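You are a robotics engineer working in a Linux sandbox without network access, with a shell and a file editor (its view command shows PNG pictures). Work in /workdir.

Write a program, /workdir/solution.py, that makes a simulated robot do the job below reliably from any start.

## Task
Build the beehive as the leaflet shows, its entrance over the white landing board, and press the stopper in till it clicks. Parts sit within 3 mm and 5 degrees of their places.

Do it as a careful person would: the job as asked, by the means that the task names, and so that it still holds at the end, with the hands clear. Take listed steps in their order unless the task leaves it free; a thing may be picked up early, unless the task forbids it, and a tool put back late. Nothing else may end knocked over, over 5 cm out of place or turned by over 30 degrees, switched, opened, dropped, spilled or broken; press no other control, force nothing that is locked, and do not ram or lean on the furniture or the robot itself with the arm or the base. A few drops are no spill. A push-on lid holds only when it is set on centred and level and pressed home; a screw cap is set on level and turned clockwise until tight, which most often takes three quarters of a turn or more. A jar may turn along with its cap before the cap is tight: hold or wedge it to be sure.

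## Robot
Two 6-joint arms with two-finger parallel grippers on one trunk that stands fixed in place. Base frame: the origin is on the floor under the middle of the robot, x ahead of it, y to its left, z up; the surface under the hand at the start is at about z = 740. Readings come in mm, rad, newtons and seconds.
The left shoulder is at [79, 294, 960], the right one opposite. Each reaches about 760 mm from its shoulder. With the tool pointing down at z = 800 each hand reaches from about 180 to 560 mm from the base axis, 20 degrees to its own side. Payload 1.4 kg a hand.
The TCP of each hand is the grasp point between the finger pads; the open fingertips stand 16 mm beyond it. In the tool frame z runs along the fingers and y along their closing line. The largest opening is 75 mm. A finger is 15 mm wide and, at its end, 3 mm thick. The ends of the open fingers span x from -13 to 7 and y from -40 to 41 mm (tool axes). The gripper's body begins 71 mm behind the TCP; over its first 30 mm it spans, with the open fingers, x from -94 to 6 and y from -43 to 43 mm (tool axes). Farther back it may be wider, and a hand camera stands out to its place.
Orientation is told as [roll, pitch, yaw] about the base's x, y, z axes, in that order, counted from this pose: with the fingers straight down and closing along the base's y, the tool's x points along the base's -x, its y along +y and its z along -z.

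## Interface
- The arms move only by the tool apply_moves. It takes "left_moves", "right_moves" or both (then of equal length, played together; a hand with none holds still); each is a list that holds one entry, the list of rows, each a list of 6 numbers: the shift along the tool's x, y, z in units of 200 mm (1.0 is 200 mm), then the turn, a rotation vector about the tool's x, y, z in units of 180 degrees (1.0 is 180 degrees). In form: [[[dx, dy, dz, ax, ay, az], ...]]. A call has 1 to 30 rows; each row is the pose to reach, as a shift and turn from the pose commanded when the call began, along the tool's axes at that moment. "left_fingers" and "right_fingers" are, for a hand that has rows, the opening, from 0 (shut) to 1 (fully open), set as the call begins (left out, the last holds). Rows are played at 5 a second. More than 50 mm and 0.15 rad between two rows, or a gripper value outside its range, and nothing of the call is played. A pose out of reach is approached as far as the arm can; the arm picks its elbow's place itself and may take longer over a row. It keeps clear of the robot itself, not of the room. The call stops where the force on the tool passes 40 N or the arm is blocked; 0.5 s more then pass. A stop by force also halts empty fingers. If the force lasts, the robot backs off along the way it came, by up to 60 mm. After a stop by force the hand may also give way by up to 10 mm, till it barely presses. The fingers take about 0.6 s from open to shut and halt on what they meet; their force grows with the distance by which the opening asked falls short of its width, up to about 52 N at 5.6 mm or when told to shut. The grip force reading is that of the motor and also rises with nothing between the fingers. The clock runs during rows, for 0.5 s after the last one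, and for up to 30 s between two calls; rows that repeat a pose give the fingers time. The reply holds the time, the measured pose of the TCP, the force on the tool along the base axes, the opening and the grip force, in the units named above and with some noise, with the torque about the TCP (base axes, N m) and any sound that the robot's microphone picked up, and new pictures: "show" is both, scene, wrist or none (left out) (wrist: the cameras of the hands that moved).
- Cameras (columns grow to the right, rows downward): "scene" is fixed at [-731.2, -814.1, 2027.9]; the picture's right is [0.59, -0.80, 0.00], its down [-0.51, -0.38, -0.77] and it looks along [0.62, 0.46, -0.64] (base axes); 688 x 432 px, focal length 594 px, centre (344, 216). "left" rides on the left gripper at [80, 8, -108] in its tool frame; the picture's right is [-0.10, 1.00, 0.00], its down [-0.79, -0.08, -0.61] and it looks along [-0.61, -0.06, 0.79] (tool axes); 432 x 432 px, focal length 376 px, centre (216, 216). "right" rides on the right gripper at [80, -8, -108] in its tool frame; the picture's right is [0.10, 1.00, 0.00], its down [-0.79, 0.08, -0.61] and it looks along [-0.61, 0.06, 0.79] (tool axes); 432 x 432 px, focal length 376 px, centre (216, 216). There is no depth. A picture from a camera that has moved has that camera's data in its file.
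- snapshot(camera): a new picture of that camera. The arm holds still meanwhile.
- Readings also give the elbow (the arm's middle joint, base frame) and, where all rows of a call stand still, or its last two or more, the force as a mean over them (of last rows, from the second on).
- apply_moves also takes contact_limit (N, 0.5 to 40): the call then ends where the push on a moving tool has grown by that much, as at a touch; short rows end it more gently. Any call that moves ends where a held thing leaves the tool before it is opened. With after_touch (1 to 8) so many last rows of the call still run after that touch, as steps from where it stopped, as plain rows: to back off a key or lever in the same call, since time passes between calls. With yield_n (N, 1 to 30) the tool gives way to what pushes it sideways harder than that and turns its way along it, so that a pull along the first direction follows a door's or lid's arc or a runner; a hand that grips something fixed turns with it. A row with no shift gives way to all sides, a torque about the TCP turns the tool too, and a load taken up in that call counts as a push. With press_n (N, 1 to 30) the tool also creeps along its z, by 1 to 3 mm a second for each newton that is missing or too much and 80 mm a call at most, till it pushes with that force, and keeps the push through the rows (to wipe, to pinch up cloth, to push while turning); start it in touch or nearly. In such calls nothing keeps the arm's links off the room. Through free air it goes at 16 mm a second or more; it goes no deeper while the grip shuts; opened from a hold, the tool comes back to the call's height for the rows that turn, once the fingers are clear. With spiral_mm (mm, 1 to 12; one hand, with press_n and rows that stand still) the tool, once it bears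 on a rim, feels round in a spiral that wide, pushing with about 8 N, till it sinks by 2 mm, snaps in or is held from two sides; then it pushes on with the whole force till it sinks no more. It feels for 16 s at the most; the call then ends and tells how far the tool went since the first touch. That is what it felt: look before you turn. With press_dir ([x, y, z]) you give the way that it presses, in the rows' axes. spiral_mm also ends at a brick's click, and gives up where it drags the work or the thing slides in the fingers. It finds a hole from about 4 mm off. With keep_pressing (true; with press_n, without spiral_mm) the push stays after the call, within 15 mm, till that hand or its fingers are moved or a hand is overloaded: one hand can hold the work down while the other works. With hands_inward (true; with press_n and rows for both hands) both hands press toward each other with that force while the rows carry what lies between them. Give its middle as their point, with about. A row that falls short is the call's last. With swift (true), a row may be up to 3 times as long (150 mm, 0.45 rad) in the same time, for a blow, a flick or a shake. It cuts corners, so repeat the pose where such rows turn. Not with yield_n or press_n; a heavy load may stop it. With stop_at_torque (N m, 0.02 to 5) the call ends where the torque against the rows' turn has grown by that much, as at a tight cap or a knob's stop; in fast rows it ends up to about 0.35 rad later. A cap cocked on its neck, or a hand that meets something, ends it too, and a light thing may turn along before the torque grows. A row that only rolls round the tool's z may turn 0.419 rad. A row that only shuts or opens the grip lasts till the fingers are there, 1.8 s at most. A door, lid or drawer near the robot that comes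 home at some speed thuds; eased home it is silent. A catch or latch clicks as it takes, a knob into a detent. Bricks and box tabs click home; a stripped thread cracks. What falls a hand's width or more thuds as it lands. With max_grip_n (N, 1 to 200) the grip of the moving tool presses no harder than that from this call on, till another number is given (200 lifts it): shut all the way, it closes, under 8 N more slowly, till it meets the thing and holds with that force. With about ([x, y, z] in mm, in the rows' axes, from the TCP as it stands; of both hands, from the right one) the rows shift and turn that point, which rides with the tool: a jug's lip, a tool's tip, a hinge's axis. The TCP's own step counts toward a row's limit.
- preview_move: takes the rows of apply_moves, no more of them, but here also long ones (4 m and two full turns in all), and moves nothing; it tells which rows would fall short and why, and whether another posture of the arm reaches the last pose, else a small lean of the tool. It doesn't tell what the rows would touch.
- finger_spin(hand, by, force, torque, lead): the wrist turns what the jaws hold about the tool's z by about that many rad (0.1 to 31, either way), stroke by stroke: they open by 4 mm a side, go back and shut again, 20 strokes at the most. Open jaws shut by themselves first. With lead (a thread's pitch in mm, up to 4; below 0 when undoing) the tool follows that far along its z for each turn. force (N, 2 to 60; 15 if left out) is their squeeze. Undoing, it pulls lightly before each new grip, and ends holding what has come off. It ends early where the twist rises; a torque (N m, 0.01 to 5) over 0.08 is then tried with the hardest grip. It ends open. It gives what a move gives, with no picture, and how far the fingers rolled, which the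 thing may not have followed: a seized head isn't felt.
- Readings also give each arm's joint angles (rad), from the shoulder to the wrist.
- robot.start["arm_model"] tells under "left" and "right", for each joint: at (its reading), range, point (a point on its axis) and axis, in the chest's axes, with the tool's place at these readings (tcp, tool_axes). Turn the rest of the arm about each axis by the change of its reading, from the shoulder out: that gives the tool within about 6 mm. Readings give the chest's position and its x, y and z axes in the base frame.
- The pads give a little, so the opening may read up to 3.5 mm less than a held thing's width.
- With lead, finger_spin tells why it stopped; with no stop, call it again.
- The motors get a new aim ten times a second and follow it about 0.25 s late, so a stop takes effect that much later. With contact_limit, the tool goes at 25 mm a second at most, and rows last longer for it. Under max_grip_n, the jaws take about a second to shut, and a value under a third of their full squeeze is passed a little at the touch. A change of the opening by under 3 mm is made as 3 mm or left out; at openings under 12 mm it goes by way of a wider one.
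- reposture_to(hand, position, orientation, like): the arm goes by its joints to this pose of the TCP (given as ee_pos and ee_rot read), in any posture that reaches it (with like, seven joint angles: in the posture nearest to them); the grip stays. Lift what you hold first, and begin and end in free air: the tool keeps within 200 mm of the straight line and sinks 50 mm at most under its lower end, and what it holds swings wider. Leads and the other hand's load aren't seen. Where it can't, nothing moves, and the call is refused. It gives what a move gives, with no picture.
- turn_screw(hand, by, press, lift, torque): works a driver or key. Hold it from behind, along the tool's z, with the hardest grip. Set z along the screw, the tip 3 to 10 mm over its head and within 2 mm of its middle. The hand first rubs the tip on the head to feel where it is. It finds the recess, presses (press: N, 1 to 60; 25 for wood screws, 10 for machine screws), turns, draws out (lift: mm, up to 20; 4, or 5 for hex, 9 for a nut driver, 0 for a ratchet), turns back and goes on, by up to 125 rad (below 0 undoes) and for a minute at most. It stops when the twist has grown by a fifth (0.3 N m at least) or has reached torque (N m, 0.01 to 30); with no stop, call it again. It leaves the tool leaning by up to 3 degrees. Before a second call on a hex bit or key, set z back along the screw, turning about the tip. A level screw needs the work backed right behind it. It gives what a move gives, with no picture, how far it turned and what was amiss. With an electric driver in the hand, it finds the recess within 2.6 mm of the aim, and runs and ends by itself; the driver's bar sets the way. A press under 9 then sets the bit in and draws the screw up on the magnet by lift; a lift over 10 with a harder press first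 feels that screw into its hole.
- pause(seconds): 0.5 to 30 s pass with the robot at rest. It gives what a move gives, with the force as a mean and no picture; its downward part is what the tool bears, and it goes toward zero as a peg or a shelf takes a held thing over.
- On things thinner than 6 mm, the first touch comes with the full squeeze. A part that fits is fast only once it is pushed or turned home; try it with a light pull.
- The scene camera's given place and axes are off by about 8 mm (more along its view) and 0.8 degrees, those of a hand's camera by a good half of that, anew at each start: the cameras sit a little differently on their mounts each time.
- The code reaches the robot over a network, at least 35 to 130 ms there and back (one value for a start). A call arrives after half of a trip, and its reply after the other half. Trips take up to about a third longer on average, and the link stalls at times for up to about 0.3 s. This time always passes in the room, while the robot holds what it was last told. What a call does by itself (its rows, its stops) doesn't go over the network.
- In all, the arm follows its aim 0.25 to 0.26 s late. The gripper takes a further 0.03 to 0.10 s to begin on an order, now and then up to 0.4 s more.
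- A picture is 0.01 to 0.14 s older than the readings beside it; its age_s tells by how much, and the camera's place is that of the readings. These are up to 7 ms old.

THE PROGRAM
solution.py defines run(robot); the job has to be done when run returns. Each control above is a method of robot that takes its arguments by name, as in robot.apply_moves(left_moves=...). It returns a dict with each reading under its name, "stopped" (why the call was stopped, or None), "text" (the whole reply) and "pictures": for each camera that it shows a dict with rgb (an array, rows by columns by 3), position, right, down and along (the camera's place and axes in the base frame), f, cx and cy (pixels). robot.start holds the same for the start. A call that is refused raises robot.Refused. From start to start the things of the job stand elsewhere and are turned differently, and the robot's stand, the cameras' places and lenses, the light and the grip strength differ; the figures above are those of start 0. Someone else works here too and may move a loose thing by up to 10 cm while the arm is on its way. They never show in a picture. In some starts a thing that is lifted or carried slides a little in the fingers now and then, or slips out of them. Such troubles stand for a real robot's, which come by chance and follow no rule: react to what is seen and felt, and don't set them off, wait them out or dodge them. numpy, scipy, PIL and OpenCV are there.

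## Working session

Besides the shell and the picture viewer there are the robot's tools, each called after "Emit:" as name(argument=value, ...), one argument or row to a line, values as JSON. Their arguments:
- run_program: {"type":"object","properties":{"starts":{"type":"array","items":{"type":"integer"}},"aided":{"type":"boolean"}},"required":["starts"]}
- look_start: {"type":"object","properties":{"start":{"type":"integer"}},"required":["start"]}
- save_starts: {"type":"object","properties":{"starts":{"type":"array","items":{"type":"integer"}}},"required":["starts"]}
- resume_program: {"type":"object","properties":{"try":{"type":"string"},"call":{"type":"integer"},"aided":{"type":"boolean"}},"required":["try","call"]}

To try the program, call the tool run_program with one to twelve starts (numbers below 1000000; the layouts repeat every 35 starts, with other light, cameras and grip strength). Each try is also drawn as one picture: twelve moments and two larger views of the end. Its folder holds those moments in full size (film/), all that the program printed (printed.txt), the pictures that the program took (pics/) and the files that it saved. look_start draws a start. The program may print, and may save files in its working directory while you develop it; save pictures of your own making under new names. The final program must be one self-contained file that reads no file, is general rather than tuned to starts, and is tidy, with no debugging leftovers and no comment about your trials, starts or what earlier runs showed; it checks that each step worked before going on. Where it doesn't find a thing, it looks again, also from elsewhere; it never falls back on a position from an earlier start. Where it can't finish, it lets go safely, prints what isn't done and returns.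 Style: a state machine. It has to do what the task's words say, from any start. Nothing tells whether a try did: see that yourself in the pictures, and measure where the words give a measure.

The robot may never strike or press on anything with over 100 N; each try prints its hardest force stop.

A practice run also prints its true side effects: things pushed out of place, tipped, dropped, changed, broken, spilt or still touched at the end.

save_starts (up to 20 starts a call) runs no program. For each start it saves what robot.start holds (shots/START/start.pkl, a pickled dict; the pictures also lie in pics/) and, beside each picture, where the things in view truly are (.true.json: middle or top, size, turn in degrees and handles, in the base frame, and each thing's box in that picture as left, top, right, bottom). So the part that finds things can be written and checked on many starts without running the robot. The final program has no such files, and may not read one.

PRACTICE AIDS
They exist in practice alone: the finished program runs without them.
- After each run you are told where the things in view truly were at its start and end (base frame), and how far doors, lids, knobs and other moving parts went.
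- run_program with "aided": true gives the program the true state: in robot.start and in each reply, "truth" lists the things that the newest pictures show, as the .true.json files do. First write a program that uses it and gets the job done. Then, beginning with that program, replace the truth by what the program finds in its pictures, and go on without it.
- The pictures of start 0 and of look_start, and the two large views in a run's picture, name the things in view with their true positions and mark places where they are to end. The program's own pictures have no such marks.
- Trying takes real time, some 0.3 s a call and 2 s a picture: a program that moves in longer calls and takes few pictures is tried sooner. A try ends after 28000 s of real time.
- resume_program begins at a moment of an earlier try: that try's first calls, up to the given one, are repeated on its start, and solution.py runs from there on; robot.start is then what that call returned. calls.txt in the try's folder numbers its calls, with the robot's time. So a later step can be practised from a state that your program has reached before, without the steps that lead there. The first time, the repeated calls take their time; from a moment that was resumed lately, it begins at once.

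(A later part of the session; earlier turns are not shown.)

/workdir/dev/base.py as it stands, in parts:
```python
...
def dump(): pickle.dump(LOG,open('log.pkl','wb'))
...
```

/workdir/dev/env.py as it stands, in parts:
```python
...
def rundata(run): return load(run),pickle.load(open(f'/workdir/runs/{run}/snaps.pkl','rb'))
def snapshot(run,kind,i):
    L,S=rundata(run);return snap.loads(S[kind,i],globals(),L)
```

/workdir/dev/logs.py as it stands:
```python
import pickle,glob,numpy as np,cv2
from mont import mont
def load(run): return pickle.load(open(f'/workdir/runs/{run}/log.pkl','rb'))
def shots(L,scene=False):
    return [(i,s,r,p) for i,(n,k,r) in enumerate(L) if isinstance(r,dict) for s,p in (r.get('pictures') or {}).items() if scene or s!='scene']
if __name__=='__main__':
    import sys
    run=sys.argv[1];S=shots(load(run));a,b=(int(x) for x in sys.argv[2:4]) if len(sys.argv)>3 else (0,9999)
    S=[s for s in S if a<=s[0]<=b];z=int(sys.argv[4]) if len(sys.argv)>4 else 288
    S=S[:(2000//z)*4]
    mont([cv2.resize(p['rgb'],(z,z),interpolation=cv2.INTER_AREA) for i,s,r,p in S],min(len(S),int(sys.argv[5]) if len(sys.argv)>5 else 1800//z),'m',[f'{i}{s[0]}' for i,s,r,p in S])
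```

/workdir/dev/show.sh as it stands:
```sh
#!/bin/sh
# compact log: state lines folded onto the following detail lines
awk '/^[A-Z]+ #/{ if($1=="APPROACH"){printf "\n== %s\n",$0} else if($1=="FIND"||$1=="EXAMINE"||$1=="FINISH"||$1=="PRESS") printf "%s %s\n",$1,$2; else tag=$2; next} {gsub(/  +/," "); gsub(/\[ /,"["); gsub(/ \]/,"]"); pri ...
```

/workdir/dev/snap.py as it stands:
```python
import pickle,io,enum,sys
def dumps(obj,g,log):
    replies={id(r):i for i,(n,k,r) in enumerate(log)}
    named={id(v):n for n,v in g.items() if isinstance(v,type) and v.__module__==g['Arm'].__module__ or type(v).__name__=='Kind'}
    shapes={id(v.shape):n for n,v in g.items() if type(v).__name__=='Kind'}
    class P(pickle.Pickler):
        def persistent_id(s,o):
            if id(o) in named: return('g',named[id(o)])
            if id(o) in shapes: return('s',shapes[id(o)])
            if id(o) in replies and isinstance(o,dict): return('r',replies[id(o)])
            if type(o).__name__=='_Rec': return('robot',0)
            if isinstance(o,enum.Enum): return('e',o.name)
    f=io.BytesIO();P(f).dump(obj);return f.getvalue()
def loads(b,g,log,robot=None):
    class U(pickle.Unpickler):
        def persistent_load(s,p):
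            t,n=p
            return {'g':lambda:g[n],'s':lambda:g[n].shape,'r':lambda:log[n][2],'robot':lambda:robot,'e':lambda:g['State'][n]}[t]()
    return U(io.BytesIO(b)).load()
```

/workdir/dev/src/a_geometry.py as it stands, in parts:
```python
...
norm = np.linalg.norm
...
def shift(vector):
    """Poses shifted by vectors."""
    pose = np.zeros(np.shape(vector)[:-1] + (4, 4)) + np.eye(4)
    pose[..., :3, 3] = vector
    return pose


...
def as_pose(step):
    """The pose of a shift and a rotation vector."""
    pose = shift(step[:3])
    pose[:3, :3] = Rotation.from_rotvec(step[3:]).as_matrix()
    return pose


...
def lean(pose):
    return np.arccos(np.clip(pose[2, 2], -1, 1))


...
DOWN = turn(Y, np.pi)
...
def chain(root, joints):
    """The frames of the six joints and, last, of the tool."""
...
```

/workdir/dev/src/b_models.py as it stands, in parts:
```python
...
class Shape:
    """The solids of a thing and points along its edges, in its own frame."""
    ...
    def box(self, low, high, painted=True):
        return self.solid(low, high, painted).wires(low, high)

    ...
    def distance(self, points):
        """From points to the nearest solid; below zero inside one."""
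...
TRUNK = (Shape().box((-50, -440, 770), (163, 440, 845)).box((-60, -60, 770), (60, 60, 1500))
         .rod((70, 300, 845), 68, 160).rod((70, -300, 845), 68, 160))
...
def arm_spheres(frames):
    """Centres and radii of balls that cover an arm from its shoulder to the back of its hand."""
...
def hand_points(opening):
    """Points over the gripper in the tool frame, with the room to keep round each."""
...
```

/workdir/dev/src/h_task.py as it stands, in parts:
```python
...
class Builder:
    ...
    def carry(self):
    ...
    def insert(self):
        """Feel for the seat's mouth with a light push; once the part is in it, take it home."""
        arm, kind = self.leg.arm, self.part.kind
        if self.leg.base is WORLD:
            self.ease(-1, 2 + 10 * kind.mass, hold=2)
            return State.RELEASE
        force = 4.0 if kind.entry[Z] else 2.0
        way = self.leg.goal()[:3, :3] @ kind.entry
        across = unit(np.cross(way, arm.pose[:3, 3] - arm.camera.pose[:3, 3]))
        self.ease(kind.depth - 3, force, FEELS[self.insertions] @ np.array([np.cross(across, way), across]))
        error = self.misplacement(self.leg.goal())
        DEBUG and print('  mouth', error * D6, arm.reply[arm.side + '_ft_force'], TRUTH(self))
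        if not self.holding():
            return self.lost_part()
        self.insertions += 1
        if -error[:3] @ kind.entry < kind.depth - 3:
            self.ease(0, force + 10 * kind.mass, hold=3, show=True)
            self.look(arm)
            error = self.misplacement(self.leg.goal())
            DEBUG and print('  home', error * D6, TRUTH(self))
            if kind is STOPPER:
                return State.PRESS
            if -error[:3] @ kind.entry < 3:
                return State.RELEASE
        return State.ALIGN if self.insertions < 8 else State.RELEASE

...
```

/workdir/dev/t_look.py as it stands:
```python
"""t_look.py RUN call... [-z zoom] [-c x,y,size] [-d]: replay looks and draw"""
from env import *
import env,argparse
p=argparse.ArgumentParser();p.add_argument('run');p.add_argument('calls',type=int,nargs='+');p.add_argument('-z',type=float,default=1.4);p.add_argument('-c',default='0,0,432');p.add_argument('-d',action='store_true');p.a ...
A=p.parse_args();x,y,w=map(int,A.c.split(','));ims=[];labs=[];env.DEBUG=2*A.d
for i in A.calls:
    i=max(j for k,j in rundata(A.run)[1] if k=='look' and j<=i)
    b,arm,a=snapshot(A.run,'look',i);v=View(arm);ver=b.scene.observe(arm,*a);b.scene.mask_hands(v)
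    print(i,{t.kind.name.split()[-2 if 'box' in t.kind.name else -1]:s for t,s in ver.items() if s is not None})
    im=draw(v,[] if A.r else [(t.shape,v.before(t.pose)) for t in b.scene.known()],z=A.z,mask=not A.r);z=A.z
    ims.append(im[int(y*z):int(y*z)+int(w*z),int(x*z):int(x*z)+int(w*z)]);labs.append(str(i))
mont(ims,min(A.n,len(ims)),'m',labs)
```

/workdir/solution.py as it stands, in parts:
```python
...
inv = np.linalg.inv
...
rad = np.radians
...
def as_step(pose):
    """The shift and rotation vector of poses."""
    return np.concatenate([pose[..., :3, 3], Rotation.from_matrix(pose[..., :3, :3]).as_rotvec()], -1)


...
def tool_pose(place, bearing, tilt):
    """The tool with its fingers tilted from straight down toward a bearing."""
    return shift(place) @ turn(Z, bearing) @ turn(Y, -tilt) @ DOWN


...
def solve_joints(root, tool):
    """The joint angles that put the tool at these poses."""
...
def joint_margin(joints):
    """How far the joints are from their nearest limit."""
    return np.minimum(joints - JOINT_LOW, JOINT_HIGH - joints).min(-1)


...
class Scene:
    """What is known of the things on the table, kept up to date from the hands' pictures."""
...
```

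View /workdir/pics/m.png

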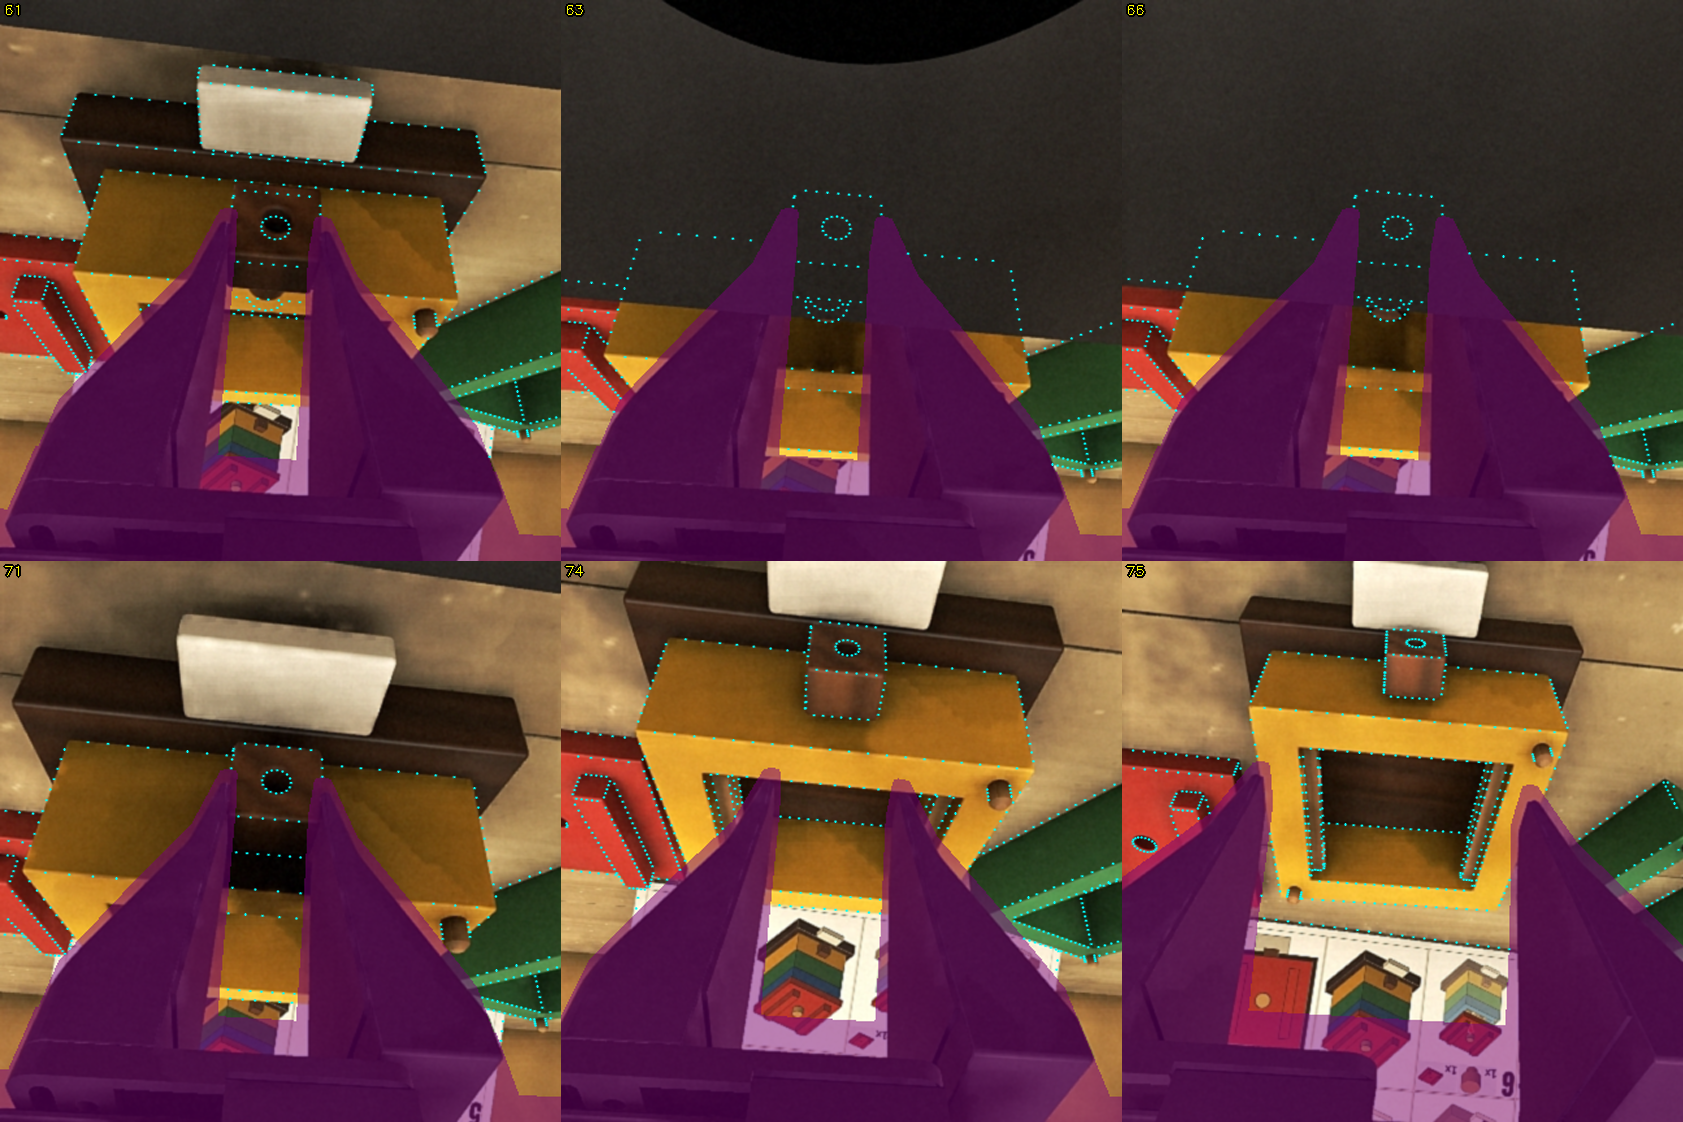

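```bash
cd /workdir/dev; cat > t_a.py <<'E'
from env import *
for run in ('017_start0','017_start6','017_start4','017_start16','017_start7','015_start5'):
    L=load(run);last=None
    for i,(n,k,r) in enumerate(L):
        if not isinstance(r,dict): continue
        for side,hand in (('left',1),('right',-1)):
            if side+'_moves' not in k: continue
            a=r[side+'_joint angles'];flip=-hand
            m=np.array([flip*a[0],a[1],a[3]-np.pi/2,a[4]-np.pi/2,-flip*(a[5]-np.pi/2),-flip*a[6]]);fr=chain(shift([60,300*hand,960]),m)
            c,rr=arm_spheres(fr);d=TRUNK.distance(c[3:])-rr[3:];hp=hand_points(r[side+'_grip_width']);d2=TRUNK.distance(carry(fr[-1],hp[:,:3]))
            oor='of reach' in r['text']
            if (oor or min(d.min(),d2.min())<8) and (last is None or norm(fr[-1][:3,3]-last)>3):
                last=fr[-1][:3,3];print(run[4:],i,side[0],'OOR' if oor else '   ',fr[-1][:3,3].round(),'tilt %.0f roll %.2f'%(np.degrees(lean(fr[-1]@DOWN)),m[5]),'ball',d.argmin(),c[3:][d.argmin()].round(),'%.0f'%d.min(),'| hand',hp[d2.argmin(),:3].round(),'%.0f'%d2.min())
E
python3 t_a.py; ./show.sh 017_start0 | cut -c1-150 | sed -n '12,75p' | grep -v "NOTE.*stops so"
```

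```text
start0 71 l OOR [199. -91. 820.] tilt 3 roll 0.13 ball 2 [ 134.  106. 1146.] 39 | hand [  7. -32. -32.] 9
start0 81 l     [203. -91. 789.] tilt 6 roll 0.12 ball 11 [172. -29. 909.] 38 | hand [  7. -37. -46.] 8
start0 83 l     [203. -93. 772.] tilt 6 roll 0.12 ball 11 [172. -29. 892.] 20 | hand [  7. -43. -71.] 3
start0 86 l     [200. -93. 771.] tilt 5 roll 0.12 ball 11 [169. -29. 890.] 18 | hand [  7. -43. -71.] 1
start6 54 l OOR [ 214. -178.  801.] tilt 27 roll -0.30 ball 11 [214. -54. 863.] 26 | hand [  7. -43. -46.] 8
start6 56 l OOR [ 216. -185.  797.] tilt 30 roll -0.30 ball 11 [215. -59. 854.] 26 | hand [  7. -45. -61.] 7
start6 57 l OOR [ 215. -181.  788.] tilt 28 roll -0.30 ball 11 [215. -56. 847.] 25 | hand [-10. -45. -61.] 6
start16 55 l     [306. 323. 765.] tilt 19 roll -0.08 ball 11 [193. 320. 845.] 3 | hand [  7. -45. -98.] 105
start16 71 l     [263. 127. 806.] tilt 23 roll 0.73 ball 11 [144. 124. 878.] 6 | hand [  7. -43. -71.] 69
start16 87 r     [ 241. -212.  794.] tilt 25 roll 0.78 ball 11 [ 193. -323.  861.] 7 | hand [  7.  43. -71.] 24
start16 89 r     [ 239. -211.  773.] tilt 25 roll 0.77 ball 11 [ 191. -323.  840.] 1 | hand [  7.  43. -98.] 20
start5 18 l OOR [249. 290. 879.] tilt 21 roll 0.42 ball 11 [143. 253. 960.] -9 | hand [  7.  61. -98.] 51
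#24 tight path -6.8
#25 align True None [0.1 -0. 13.7 -0. -0.1 -0.2] +- [1.2 1.3 0.9] | true [-0.9 0.3 12.] yaw 0 tilt 1
#27 mouth [-0.5 0.2 4.1 -0.1 0.2 0.] [-2.7, 1.8, -2.1] | true [-0.9 0.3 3.] yaw 0 tilt 0
 home [-2. -0.3 0.6 -0.2 0.4 0.1] | true [-1. -0.7 0.] yaw 0 tilt 0
#32 check [-0.5 -0.8 1. -0.6 0.2 0.1] | true [-1. -0.7 0.] yaw 0 tilt 0
#32 plan right cost 6.3 tilt 14 hold 0 to [255. 50.]

== APPROACH #32 t=80 entrance spout
 seen True [0. -1.2 -0. 0. 0. 0.]
 seen True [1.2 -1.3 -0. -0. 0. 0.]
#41 off grip [-1.7 0.6 -2.6 -0.1 -0.3 0.]
 in hand True 25.5 [-1.5 0.1 -1.2 0.1 0. -0.1] [0.2 0.6 0.5 0.5 0.7 0.3]
#44 align True None [-0.3 -0.4 4.7 -0.1 -0. -0.1] +- [2. 2.2 0.6] 
#50 plan left cost 3.0 tilt 0 hold 1 to seat

== APPROACH #50 t=121 entrance spout
 ELSEWHERE call 53 entrance spout [305.0, 46.0, 753.0] -5.0 0 was [[253.0, 48.0, 753.0]]
 seen True [30.1 -0.9 -0. 0. 0. -0.1]
#53 plan left cost 3.0 tilt 0 hold 1 to seat

== APPROACH #53 t=130 entrance spout
 ELSEWHERE call 54 entrance spout [350.0, 44.0, 753.0] -10.0 0 was [[305.0, 46.0, 753.0]]
 seen True [67. 3.1 -0. 0. -0. -0.1]
#54 plan left cost 3.1 tilt 0 hold 1 to seat

== APPROACH #54 t=132 entrance spout
 seen True [-0.6 0. 0. 0. -0. 0.]
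 seen True [-0.6 -0. 0. 0. -0. 0.]
#59 off grip [-0.3 -1.6 1.1 0.3 0. 0.]
 in hand True 25.5 [-0.3 -0.1 0.4 -0.1 0.3 -0.1] [0.2 0.4 0.6 0.6 0.7 0.5]
#62 align True True [0.7 -22.2 1.1 -0. 0. 0.3] +- [0.2 0.3 0.5] | true [1.2 -21.1 2.3] yaw 0 tilt 0
#64 mouth [0.2 -7.4 -0.3 1.5 -0.2 -0.2] [7.4, -0.5, -1.7] | true [0.9 -8.9 0.3] yaw 0 tilt 1
 home [0.3 -0.6 -1.4 -0. 0.1 0.3] | true [0.2 0.3 -0.7] yaw 0 tilt 0
#69 check [0.7 -0.7 -1.4 0. -0.3 0.6] | true [1.2 0.2 -1.7] yaw 0 tilt 3
#69 plan left cost 3.0 tilt 0 hold 0 to seat

== APPROACH #69 t=167 brood divider
 seen True [-0.2 -0. 0. 0. 0. -0.]
 NOTE call 71 None ["left hand out of reach, approached as far as the arm can: row 2 (row 2: the arm would meet the robot's body; short by 11.0 mm and
 NOTE call 72 None ["left hand out of reach, approached as far as the arm can: row 1 (row 1: the arm would meet the robot's body; short by 35.0 mm and
 seen True [-1.5 -2. 0. -0. 0. -0.]
 NOTE call 73 None ["left hand out of reach, approached as far as the arm can: row 1 (row 1: the arm would meet the robot's body; short by 7.0 mm and 
 NOTE call 74 None ["left hand out of reach, approached as far as the arm can: row 1 (row 1: the arm would meet the robot's body; short by 28.0 mm and
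 NOTE call 75 None ["left hand out of reach, approached as far as the arm can: row 1 (row 1: the arm would meet the robot's body; short by 28.0 mm and
 NOTE call 76 None ["left hand out of reach, approached as far as the arm can: row 1 (row 1: the arm would meet the robot's body; short by 28.0 mm and
#76 off grip [3.4 -2.4 -49.9 0. -0.6 0.4]
#79 plan left cost 3.1 tilt -8 hold 0 to seat

== APPROACH #79 t=181 brood divider
 seen True [0.1 -0. 0. -0. 0. 0.]
 seen True [0.1 -0. 0. -0. 0. 0.]
 NOTE call 84 None ["left hand out of reach, approached as far as the arm can: row 2 (row 2: the arm would meet the robot's body; short by 4.0 mm and 
 NOTE call 85 None ["left hand out of reach, approached as far as the arm can: row 2 (row 2: the arm would meet the robot's body; short by 10.0 mm and
#85 off grip [0.3 -2.1 0.7 0.2 -0.3 -0.1]
 in hand True 13.3 [-0.2 0. -0.3 0.3 -0.1 0.3] [0.1 0.2 0.3 0.4 0.3 0.2]
#87 tight path -10.5
#88 align False True [-3.3 2. 28.2 0. 2.5 0.4] +- [0.3 0.2 0.4] | true [-3. 0.4 24.5] yaw 1 tilt 23
 align False True [-3.4 1.4 26.9 0.2 2.3 0.3] +- [0.2 0.2 0.4] | true [-3.1 -0.6 23.5] yaw 0 tilt 23
 align False True [-3.4 -0.9 23.2 -0.3 2. 0.4] +- [0.2 0.2 0.4] | true [-3.4 -2.6 20.5] yaw 0 tilt 19
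#92 mouth [-6.1 -3.7 8.4 -0.7 1.3 0.2] [-1.1, 2.9, 13.8] | true [-6.5 -3.1 8.5] yaw 0 tilt 4
#93 align True True [-6.3 -2.7 8.5 -2.1 2.4 0.4] +- [0.2 0.2 0.4] | true [-6.4 -2.1 8.5] yaw 1 tilt 4
 align True True [-4.4 -1. 8.7 -0.6 0.4 0.] +- [0.2 0.2 0.3] | true [-4.1 -0.4 8.5] yaw 0 tilt 1
 align True True [-3.1 -0.1 8.7 -0.1 0. -0.3] +- [0.2 0.1 0.3] | true [-3. 0.4 8.5] yaw 0 tilt 0
#97 mouth [-3. -0.9 6.4 -0.5 0.5 -0.5] [-3.1, 0.3, 9.8] | true [-2. 0.3 7.5] yaw 0 tilt 1
```

```bash
cd /workdir; cat dev/src/*.py > solution.py; cat >> solution.py <<'E'
import pickle
def run(robot):
    sc=Scene(robot);arm=sc.arms[0];out=[];rng=np.random.default_rng(0)
    while len(out)<420:
        y=rng.choice([-60,0,60,130,200,300,380,470]);z=rng.choice([755,790,830,880,930]);b=rng.uniform(-np.pi,np.pi);t=rad(rng.uniform(-20,42))
        A=tool_pose([330,y,z],b,t);B=tool_pose([120,y,z],b,t)
        P=np.array([tool_pose([x,y,z],b,t) for x in np.arange(330,119,-2.)]);J=solve_joints(arm.root,P);ok=joint_margin(J)>0.03
        fr=chain(arm.root,J);c,rr=arm_spheres(fr);hp=hand_points(40)
        d=np.minimum((TRUNK.distance(c[:,3:].reshape(-1,3)).reshape(len(P),-1)-rr[3:]).min(1),TRUNK.distance(carry(fr[-1],hp[:,:3]).reshape(-1,3)).reshape(len(P),-1).min(1))
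        k=int(np.argmax(d<-22))
        if k<8 or not ok[:k+1].all() or d[0]<25: continue
        q=[(1-s)*arm.aim+s*J[0] for s in (0.25,.5,.75,1)];T=list(chain(arm.root,np.array(q))[-1])+[P[k]]
        rows=as_step(inv(arm.command)@np.array(T))/np.repeat([200,np.pi],3)
        try: r=robot.preview_move(left_moves=[rows.tolist()])
        except robot.Refused as e: r={'text':str(e)}
        out.append((P[k],r['text']))
        if len(out)<4: print(r.keys(),r['text'][:400])
    pickle.dump(out,open('probe.pkl','wb'))
E
```

```text
(no output)
```

Emit:
run_program(
  starts=[0],
  aided=true,
)

```text
start 0: the program ran to its end; ended at 70 s after 420 calls; force stops 0; side effects: none; picture: runs/018_start0/film.png
truly, at the start (base frame, mm): hive floor middle [407.0, 179.0, 759.0], turned 98.0 degrees; yellow nest box middle [249.0, 419.0, 770.0], turned -168.0 degrees; entrance spout middle [561.0, -180.0, 753.0], turned -84.0 degrees; brood divider middle [212.0, -82.0, 752.0], turned -152.0 degrees; green brood box middle [468.0, 378.0, 770.0], turned -88.0 degrees; blue honey box middle [492.0, 576.0, 763.0], turned 4.0 degrees; feeder cup middle [523.0, -245.0, 753.0], turned 116.0 degrees; feeder cup middle [372.0, -317.0, 753.0], turned 19.0 degrees; red hive roof middle [406.0, -101.0, 758.0], turned -79.0 degrees; vent stopper middle [251.0, -259.0, 753.0], turned 88.0 degrees; stopper holder middle [370.0, -245.0, 748.0], turned -90.0 degrees; leaflet middle [669.0, 108.0, 873.0], turned -93.0 degrees; mill post middle [355.0, -815.0, 781.0], turned -90.0 degrees; mill post middle [435.0, -815.0, 781.0], turned -90.0 degrees
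truly, at the end (base frame, mm): hive floor middle [407.0, 179.0, 759.0], turned 98.0 degrees; yellow nest box middle [249.0, 419.0, 770.0], turned -168.0 degrees; entrance spout middle [561.0, -180.0, 753.0], turned -84.0 degrees; brood divider middle [212.0, -82.0, 752.0], turned -152.0 degrees; green brood box middle [468.0, 378.0, 770.0], turned -88.0 degrees; blue honey box middle [492.0, 576.0, 763.0], turned 4.0 degrees; feeder cup middle [523.0, -245.0, 753.0], turned 116.0 degrees; feeder cup middle [372.0, -317.0, 753.0], turned 19.0 degrees; red hive roof middle [406.0, -101.0, 758.0], turned -79.0 degrees; vent stopper middle [251.0, -259.0, 753.0], turned 88.0 degrees; stopper holder middle [370.0, -245.0, 748.0], turned -90.0 degrees; leaflet middle [669.0, 108.0, 873.0], turned -93.0 degrees; mill post middle [355.0, -815.0, 781.0], turned -90.0 degrees; mill post middle [435.0, -815.0, 781.0], turned -90.0 degrees
dict_keys(['stopped', 'text', 'left hand would fall short', 'truth', 'pictures']) left hand would fall short: row 5 (row 5: the arm would meet the robot's body; short by 29.0 mm and 0.0 rad; no clear posture reaches the last pose from here; it does with the tool turned by [-0.07, 0.489, 0.157] rad about the base axes)
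dict_keys(['stopped', 'text', 'left hand would fall short', 'truth', 'pictures']) left hand would fall short: row 5 (row 5: the arm would meet the robot's body; short by 47.0 mm and 0.0 rad; no clear posture reaches the last pose from here)
dict_keys(['stopped', 'text', 'every row is in reach', 'truth', 'pictures']) every row is in reach
```

```bash
cd /workdir/dev; cat > t_probe.py <<'E'
from env import *
import re,collections
out=pickle.load(open('/workdir/runs/018_start0/probe.pkl','rb'));root=shift([60,300,960])
print(collections.Counter(re.sub(r'[-\d.]+','',t)[:75] for P,t in out).most_common(6))
rows=[]
for P,t in out:
    m=re.search(r"row 5 \(row 5: the arm would meet the robot's body; short by ([\d.]+) mm",t)
    free='every row' in t
    if not(m or free): continue
    Q=shift([float(m[1]) if m else 0,0,0])@P;fr=chain(root,solve_joints(root,Q));c,rr=arm_spheres(fr)
    d=TRUNK.distance(c[3:])-rr[3:];hp=hand_points(75);d2=TRUNK.distance(carry(Q,hp[:,:3]))
    rows.append((free,Q,d.argmin(),d.min(),d2.min(),hp[d2.argmin(),:3],carry(Q,hp[:,:3])[d2.argmin()],c[3:][d.argmin()]))
for name,f in (('hand',lambda r:r[4]<r[3]+10),('ball',lambda r:r[4]>=r[3]+10)):
    for zone,g in (('slab',lambda r:(r[6] if name=='hand' else r[7])[2]<(850 if name=='hand' else 880)),('high',lambda r:(r[6] if name=='hand' else r[7])[2]>=(850 if name=='hand' else 880))):
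        for free in (False,True):
            R=[r for r in rows if f(r) and g(r) and r[0]==free]
            if R: print(name,zone,'free' if free else 'stop',len(R),np.percentile([r[4] if name=='hand' else r[3] for r in R],[0,10,25,50,75,90,100]).round(),collections.Counter(r[2] for r in R) if name=='ball' else '')
R=[r for r in rows if not r[0]];R.sort(key=lambda r:-min(r[3]+10,r[4]))
for r in R[:14]: print(r[1][:3,3].round(),'tilt %.0f'%np.degrees(lean(r[1]@DOWN)),'ball',r[2],'%.0f'%r[3],r[7].round(),'hand %.0f'%r[4],r[5].round(),r[6].round())
R=[r for r in rows if r[0]]
for r in R[:10]: print('free',r[1][:3,3].round(),'tilt %.0f'%np.degrees(lean(r[1]@DOWN)),'ball',r[2],'%.0f'%r[3],r[7].round(),'hand %.0f'%r[4],r[5].round(),r[6].round())
E
python3 t_probe.py
```

```text
[("left hand would fall short: row  (row : the arm would meet the robot's body", 349), ('every row is in reach', 71)]
hand slab stop 226 [-11.   1.   2.   4.   6.   7.  14.] 
hand high stop 43 [-19. -15. -10.   8.  10.  11.  15.] 
hand high free 7 [-37. -33. -30. -23. -20. -17. -13.] 
ball slab stop 52 [-16. -10.  -8.  -5.   2.   4.   5.] Counter({np.int64(11): 52})
ball slab free 5 [-24. -23. -23. -23. -23. -23. -23.] Counter({np.int64(11): 5})
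ball high stop 28 [-20. -20. -19. -16. -12. -10.   8.] Counter({np.int64(11): 28})
ball high free 59 [-24. -24. -23. -23. -22. -22. -22.] Counter({np.int64(11): 54, np.int64(4): 3, np.int64(3): 1, np.int64(8): 1})
[184. 300. 930.] tilt 1 ball 11 8 [ 100.  294. 1040.] hand 37 [  7.   0. -71.] [ 175.  299. 1001.]
[287. 380. 830.] tilt 17 ball 9 63 [223. 420. 924.] hand 15 [-94.  60. -61.] [163. 387. 860.]
[270. 380. 790.] tilt 38 ball 11 5 [195. 269. 828.] hand 27 [  7.  60. -98.] [183. 359. 863.]
[292. 130. 790.] tilt 41 ball 11 5 [195.  36. 821.] hand 40 [  7.  60. -98.] [200. 125. 860.]
[273.  60. 755.] tilt 21 ball 11 5 [195. -26. 830.] hand 37 [  7.  60. -98.] [200.  70. 844.]
[277. 300. 755.] tilt 29 ball 11 4 [194. 205. 813.] hand 33 [  7.  60. -98.] [196. 299. 837.]
[301.  60. 755.] tilt 35 ball 11 4 [194. -16. 799.] hand 52 [  7.  60. -98.] [215.  73. 831.]
[269. 470. 790.] tilt 28 ball 11 4 [193. 370. 850.] hand 46 [  7.  60. -98.] [189. 465. 873.]
[288. 130. 755.] tilt 30 ball 11 4 [194.  44. 810.] hand 43 [  7.  60. -98.] [206. 137. 836.]
[257. 200. 755.] tilt 31 ball 11 4 [194.  88. 809.] hand 14 [  7.  60. -98.] [177. 180. 835.]
[293. -60. 755.] tilt 27 ball 11 4 [ 194. -134.  818.] hand 53 [  7.  60. -98.] [216. -41. 839.]
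[285. 300. 755.] tilt 37 ball 11 3 [193. 203. 794.] hand 33 [  7.  60. -98.] [196. 294. 829.]
[294. -60. 755.] tilt 23 ball 11 3 [ 193. -124.  826.] hand 61 [  7.  60. -98.] [224. -33. 842.]
[285. -60. 755.] tilt 22 ball 11 3 [ 193. -133.  829.] hand 51 [  7.  60. -98.] [214. -39. 844.]
free [182. 380. 930.] tilt 20 ball 11 -23 [ 136.  274. 1007.] hand 17 [  7.  60. -98.] [ 110.  367. 1019.]
free [154. -60. 880.] tilt 38 ball 4 -23 [  79.   52. 1192.] hand 18 [  7. -38.  16.] [161. -97. 863.]
free [230. 380. 790.] tilt 14 ball 11 -23 [138. 325. 878.] hand 17 [  7.  60. -61.] [180. 421. 847.]
free [204. 300. 880.] tilt 10 ball 11 -23 [ 142.  301. 1004.] hand 37 [  7. -40.  16.] [194. 261. 865.]
free [184. -60. 930.] tilt 41 ball 11 -23 [ 64.   2. 961.] hand 41 [  7. -60. -98.] [  95.  -82. 1000.]
free [266. 300. 930.] tilt 27 ball 11 -23 [142. 297. 993.] hand 78 [  7.   0. -98.] [ 216.  299. 1014.]
free [132. -60. 880.] tilt 31 ball 3 -23 [  77.   69. 1212.] hand -5 [  7.  60. -98.] [ 55. -29. 960.]
free [232. 300. 880.] tilt 16 ball 11 -23 [130. 341. 964.] hand 48 [  7. -60. -98.] [177. 257. 972.]
free [130.   0. 880.] tilt 6 ball 11 -22 [  65.  -24. 1000.] hand 19 [ -5. -38.  16.] [146. -34. 864.]
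free [122. -60. 880.] tilt 2 ball 4 -23 [  79.   44. 1195.] hand -20 [-69. -60. -98.] [ 35. -40. 980.]
```

```bash
cd /workdir/dev; grep -E "press|snap|home|check" ../runs/017_start0/out.txt | tail -8 | cut -c1-150; for s in 7 8 10 14 16 19; do grep -E "press|snap" ../runs/017_start$s/out.txt | cut -c1-100 | tail -2; done;  ./show.sh 017_start6 | cut -c1-200 | grep -B8 -A3 "left the tool"; python3 - <<'E'
from env import *
L=load('017_start6')
for i in range(88,96):
    r=L[i][2];print(i,r['clock'],r['left_ee_pos'],r['left_grip_width'],r.get('heard'),[(t['centre'],t['yaw'],t['tilt']) for t in r.get('truth',[]) if 'green' in t['name']])
E
python3 t_look.py 017_start6 91 93 94 -z 1.3
```

```text
  check [ 0.9  0.5  0.6  0.6  0.3 -0.1] | true [ 0.9 -1.1  0. ] yaw 0 tilt 0
  home [-0.6 -0.2  1.1 -0.1  0.3  0. ] | true [ 0. -0.  1.] yaw 47 tilt 1
  press 12 [-1.1  1.  -0.5  0.4  0.6 -0. ] [0.4, -0.9, 11.5]
  press 18 [-1.9  2.7 -1.8  0.8  0.7 -0. ] [2.3, -1.9, 17.3]
  press 24 [-3.2  5.2 -7.4  1.8  1.  -0. ] [-1.8, 1.5, 19.0]
   NOTE call 207 None ['heard: snap']
  press 30 [-4.1  6.3 -9.8  2.2  1.1 -0. ] [-1.0, 1.1, 24.5]
  check [-0.2  0.1  0.3 -0.2  0.2  0. ] | true [ 0. -0.  0.] yaw 47 tilt 0
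   NOTE call 191 None ['heard: snap']
  press 24 [-1.8  2.7 -5.7  1.   0.8 -0. ] [-1.4, -0.4, 19.3]
   NOTE call 186 stopped in row 6 (right hand): the arm was blocked; the commanded pose is now the m
  press 24 [ 2.7  0.4 -1.3 -0.1 -0.1 -0. ] [1.3, 1.6, 1.0]
   NOTE call 187 None ['heard: snap']
  press 30 [ -3.9   3.1 -13.2   1.1   1.6  -0. ] [-0.1, 1.6, 24.9]
  press 18 [-1.9  2.8 -2.7  0.9  0.5 -0. ] [0.8, -0.9, 16.9]
  press 24 [ 1.9 -3.4  2.8 -0.7 -0.4 -0. ] [-1.3, 0.1, 2.5]
   NOTE call 209 None ['heard: snap']
  press 24 [-5.5 -2.8 -8.6 -0.5  1.4  0. ] [-1.8, -1.5, 20.6]
   NOTE call 230 None ['heard: snap']
  press 24 [-2.9  2.3 -6.6  0.8  0.6 -0. ] [-0.1, -0.5, 19.1]
#83 check [0.1 -0.6 1. -0.4 0.2 0.] | true [0. -1. 0.5] yaw 0 tilt 0
#83 plan left cost 3.1 tilt 0 hold 1 to seat

== APPROACH #83 t=195 green brood box
 seen None [0. -0. 0. -0. -0. 0.]
 seen True [-0.6 0.1 -0. -0. 0. -0.]
#89 off grip [0.6 1. 1.1 -0.1 0.3 -0.1]
 in hand True 19.7 [-0.8 -0.2 0.6 0.2 0.1 -0.1] [0.5 0.6 0.6 0.6 0.3 0.3]
#91 NOTE call 92 stopped in row 10 (left hand): the held thing left the tool; the commanded pose is now the measured one ['stopped in row 10 (left hand): the held thing left the tool; the commanded po
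FIND #92
FIND #108
FIND #126
88 205.0 [539.8, 272.5, 781.4] 37.7 None [([542.0, 332.0, 770.0], 176.0, 0)]
89 207.4 [541.1, 272.2, 783.5] 37.7 None [([542.0, 332.0, 770.0], 176.0, 0)]
90 209.2 [541.3, 272.2, 783.6] 19.7 None [([542.0, 332.0, 770.0], 176.0, 0)]
91 211.0 [539.0, 274.8, 819.0] 19.7 None [([541.0, 334.0, 803.0], 176.0, 0)]
92 214.7 [485.9, 190.3, 922.2] 0.0 None [([539.0, 242.0, 785.0], 149.0, 13)]
93 216.1 [454.8, 299.3, 924.9] 74.8 None [([539.0, 242.0, 785.0], 149.0, 13)]
94 218.8 [444.3, 208.0, 949.2] 74.8 None [([539.0, 242.0, 785.0], 149.0, 13)]
95 221.8 [249.2, 494.4, 991.1] 74.8 None [([539.0, 242.0, 785.0], 149.0, 13)]
91 {'brood': True}
93 {}
94 {'divider': True, 'nest': True}
```

View /workdir/pics/m.png

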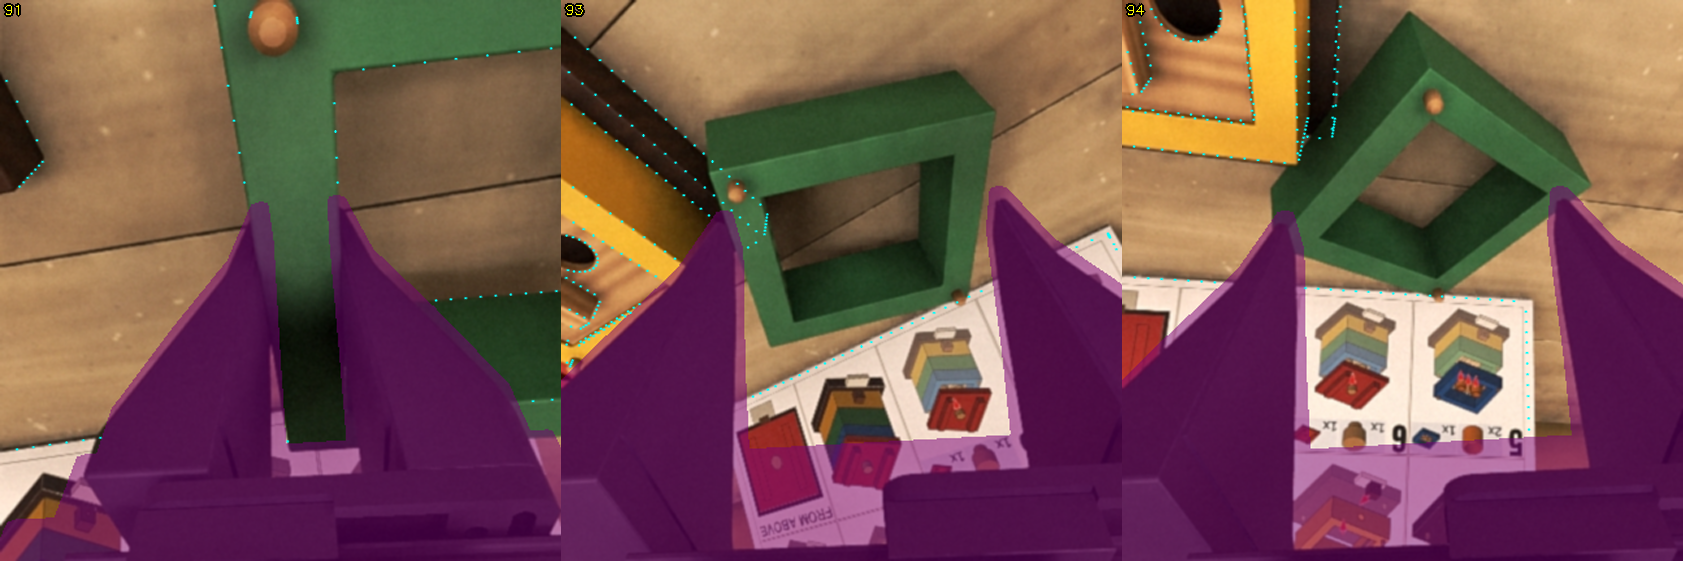

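```bash
cd /workdir/dev; cat > t_a.py <<'E'
from env import *
for s in (0,7,8,10,14,16,19):
    run=f'017_start{s}';L,S=rundata(run)
    i=max(j for k,j in S if k=='state' and snapshot(run,k,j)[1].name=='PRESS') if 0 else int([l for l in open(f'/workdir/runs/{run}/out.txt') if l.startswith('PRESS')][-1].split()[1][1:])
    b,_=snapshot(run,'state',i);arm=b.leg.arm;cmd=arm.command;side=arm.side;p0=np.array(L[i][2][side+'_ee_pos'])
    for j in range(i+1,i+6):
        n,k,r=L[j]
        if side+'_moves' not in k: break
        cmd=cmd@as_pose(np.array(k[side+'_moves'][0][-1])*np.repeat([200,np.pi],3))
        t=shift(r[side+'_ee_pos']);t[:3,:3]=Rotation.from_euler('xyz',r[side+'_ee_rot']).as_matrix()@DOWN[:3,:3]
        print(s,j,(cmd[:3,3]-t[:3,3]).round(),'rot %.2f'%norm(as_step(inv(t)@cmd)[3:]),'moved',(t[:3,3]-p0).round(),r[side+'_ft_force'],r.get('heard'),(r['stopped'] or '')[:50],r[side+'_grip_width'])
        if r['stopped'] or r.get('heard'): break
E
python3 t_a.py
```

```text
0 204 [-32.  12. -36.] rot 0.19 moved [-1.  0. -2.] [0.4, -0.9, 11.5] None  24.1
0 205 [-48.  19. -48.] rot 0.27 moved [-2.  0. -3.] [2.3, -1.9, 17.3] None  24.1
0 206 [-64.  25. -55.] rot 0.34 moved [-5.  1. -9.] [-1.8, 1.5, 19.0] None  24.1
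0 207 [-78.  31. -63.] rot 0.41 moved [ -6.   1. -11.] [-1.0, 1.1, 24.5] snap  24.1
7 189 [-15. -19. -41.] rot 0.16 moved [-1. -0. -2.] [1.4, 3.4, 11.7] None  24.3
7 190 [-21. -30. -60.] rot 0.23 moved [-3.  0. -4.] [-2.5, -1.7, 15.0] None  24.3
7 191 [-30. -40. -76.] rot 0.29 moved [-3. -1. -7.] [-1.4, -0.4, 19.3] snap  24.3
8 184 [-24. -45. -64.] rot 0.27 moved [-1. -1. -3.] [1.1, 1.9, 11.4] None  24.4
8 185 [-37. -69. -88.] rot 0.39 moved [-2. -2. -6.] [0.7, 1.4, 15.9] None  24.4
8 186 [ -55. -100. -115.] rot 0.55 moved [ 1.  2. -2.] [1.3, 1.6, 1.0] snap stopped in row 6 (right hand): the arm was blocked 24.4
10 184 [-25. -24. -50.] rot 0.19 moved [-0. -0. -2.] [2.3, 3.1, 12.0] None  24.2
10 185 [-38. -37. -71.] rot 0.29 moved [-2. -1. -4.] [1.5, 1.7, 17.5] None  24.2
10 186 [-51. -49. -89.] rot 0.38 moved [-3. -2. -8.] [-0.6, 0.4, 20.8] None  24.2
10 187 [ -64.  -63. -101.] rot 0.46 moved [ -4.  -2. -14.] [-0.1, 1.6, 24.9] snap  24.2
14 188 [-48.  19. -54.] rot 0.25 moved [-2.  1. -2.] [-1.9, 0.8, 9.2] None  24.4
14 189 [-74.  30. -75.] rot 0.38 moved [-3.  1. -4.] [0.8, -0.9, 16.9] None  24.4
14 190 [-108.   44.  -99.] rot 0.54 moved [ 3. -1.  2.] [-1.3, 0.1, 2.5] None stopped in row 6 (left hand): the arm was blocked; 24.4
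16 207 [-23. -36. -59.] rot 0.24 moved [-1. -1. -3.] [-1.6, -3.6, 9.3] None  24.4
16 208 [-36. -57. -83.] rot 0.35 moved [-3. -2. -5.] [1.7, 2.4, 16.9] None  24.4
16 209 [ -48.  -77. -101.] rot 0.45 moved [ -5.  -3. -10.] [-1.8, -1.5, 20.6] snap  24.4
19 228 [-15. -21. -42.] rot 0.16 moved [-1. -0. -2.] [-3.5, -3.9, 9.1] None  24.4
19 229 [-23. -32. -61.] rot 0.24 moved [-2. -0. -4.] [-1.2, -1.4, 15.1] None  24.4
19 230 [-32. -43. -75.] rot 0.30 moved [-3. -2. -7.] [-0.1, -0.5, 19.1] snap  24.4
```

```bash
cd /workdir/dev; cat >> t_probe.py <<'E'
from scipy.optimize import least_squares
cam=shift([80,8,-108]);cam[:3,:3]=Rotation.from_matrix(np.c_[[-.1,1,0],[-.79,-.08,-.61],[-.61,-.06,.79]]).as_matrix()
slab=Shape().box((-50,-440,770),(163,440,845))
R=[r for r in rows if not r[0] and r[4]>12 and r[2]==11 and r[7][2]<890]
g=np.array(list(itertools.product(np.linspace(0,1,7),repeat=3)))
def res(p): 
    pts=p[:3]+g*(p[3:6]-p[:3]);return [slab.distance(carry(r[1]@cam,pts)).min()-4.5 for r in R]
f=least_squares(res,[-21,-21,-20,21,21,5],loss='soft_l1');print(len(R),f.x,np.round(res(f.x)))
R=[r for r in rows if not r[0] and r[4]>12 and r[2]==11 and r[7][2]>=890];pts=f.x[:3]+g*(f.x[3:6]-f.x[:3])
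print([ (round(TRUNK.distance(carry(r[1]@cam,pts)).min()),int(r[7][2])) for r in R])
R=[r for r in rows if r[0] and r[7][2]<890];print([ (round(slab.distance(carry(r[1]@cam,pts)).min())) for r in R])
E
python3 t_probe.py | tail -6
```

```text
free [130.   0. 880.] tilt 6 ball 11 -22 [  65.  -24. 1000.] hand 19 [ -5. -38.  16.] [146. -34. 864.]
free [122. -60. 880.] tilt 2 ball 4 -23 [  79.   44. 1195.] hand -20 [-69. -60. -98.] [ 35. -40. 980.]
52 [ -9.91 -13.21 -17.59  10.71  23.65   4.91] [ 0.  0.  3. -0. -1.  0.  1. -0. -1.  0.  0. -1. -1.  2.  0.  2.  1. -1. -0. -0. -2. -0. -1.  1. -1. -1. -1. -1.  0. -0.  0.  1.  1.  1.  0. -0.  0. -2. -1. -1.  1. -1.
  1.  1.  2.  1. -2.  1. -1.  0.  2.  0.]
[(-19, 992), (-10, 982), (19, 1040), (-3, 960), (-11, 945), (-11, 944), (0, 968), (-11, 956), (-15, 980), (-10, 894), (-7, 1012), (-4, 947), (-17, 973), (-13, 975), (-9, 960), (-12, 943), (-6, 936), (-12, 929)]
[16, 17, 9, 7, 6]
```

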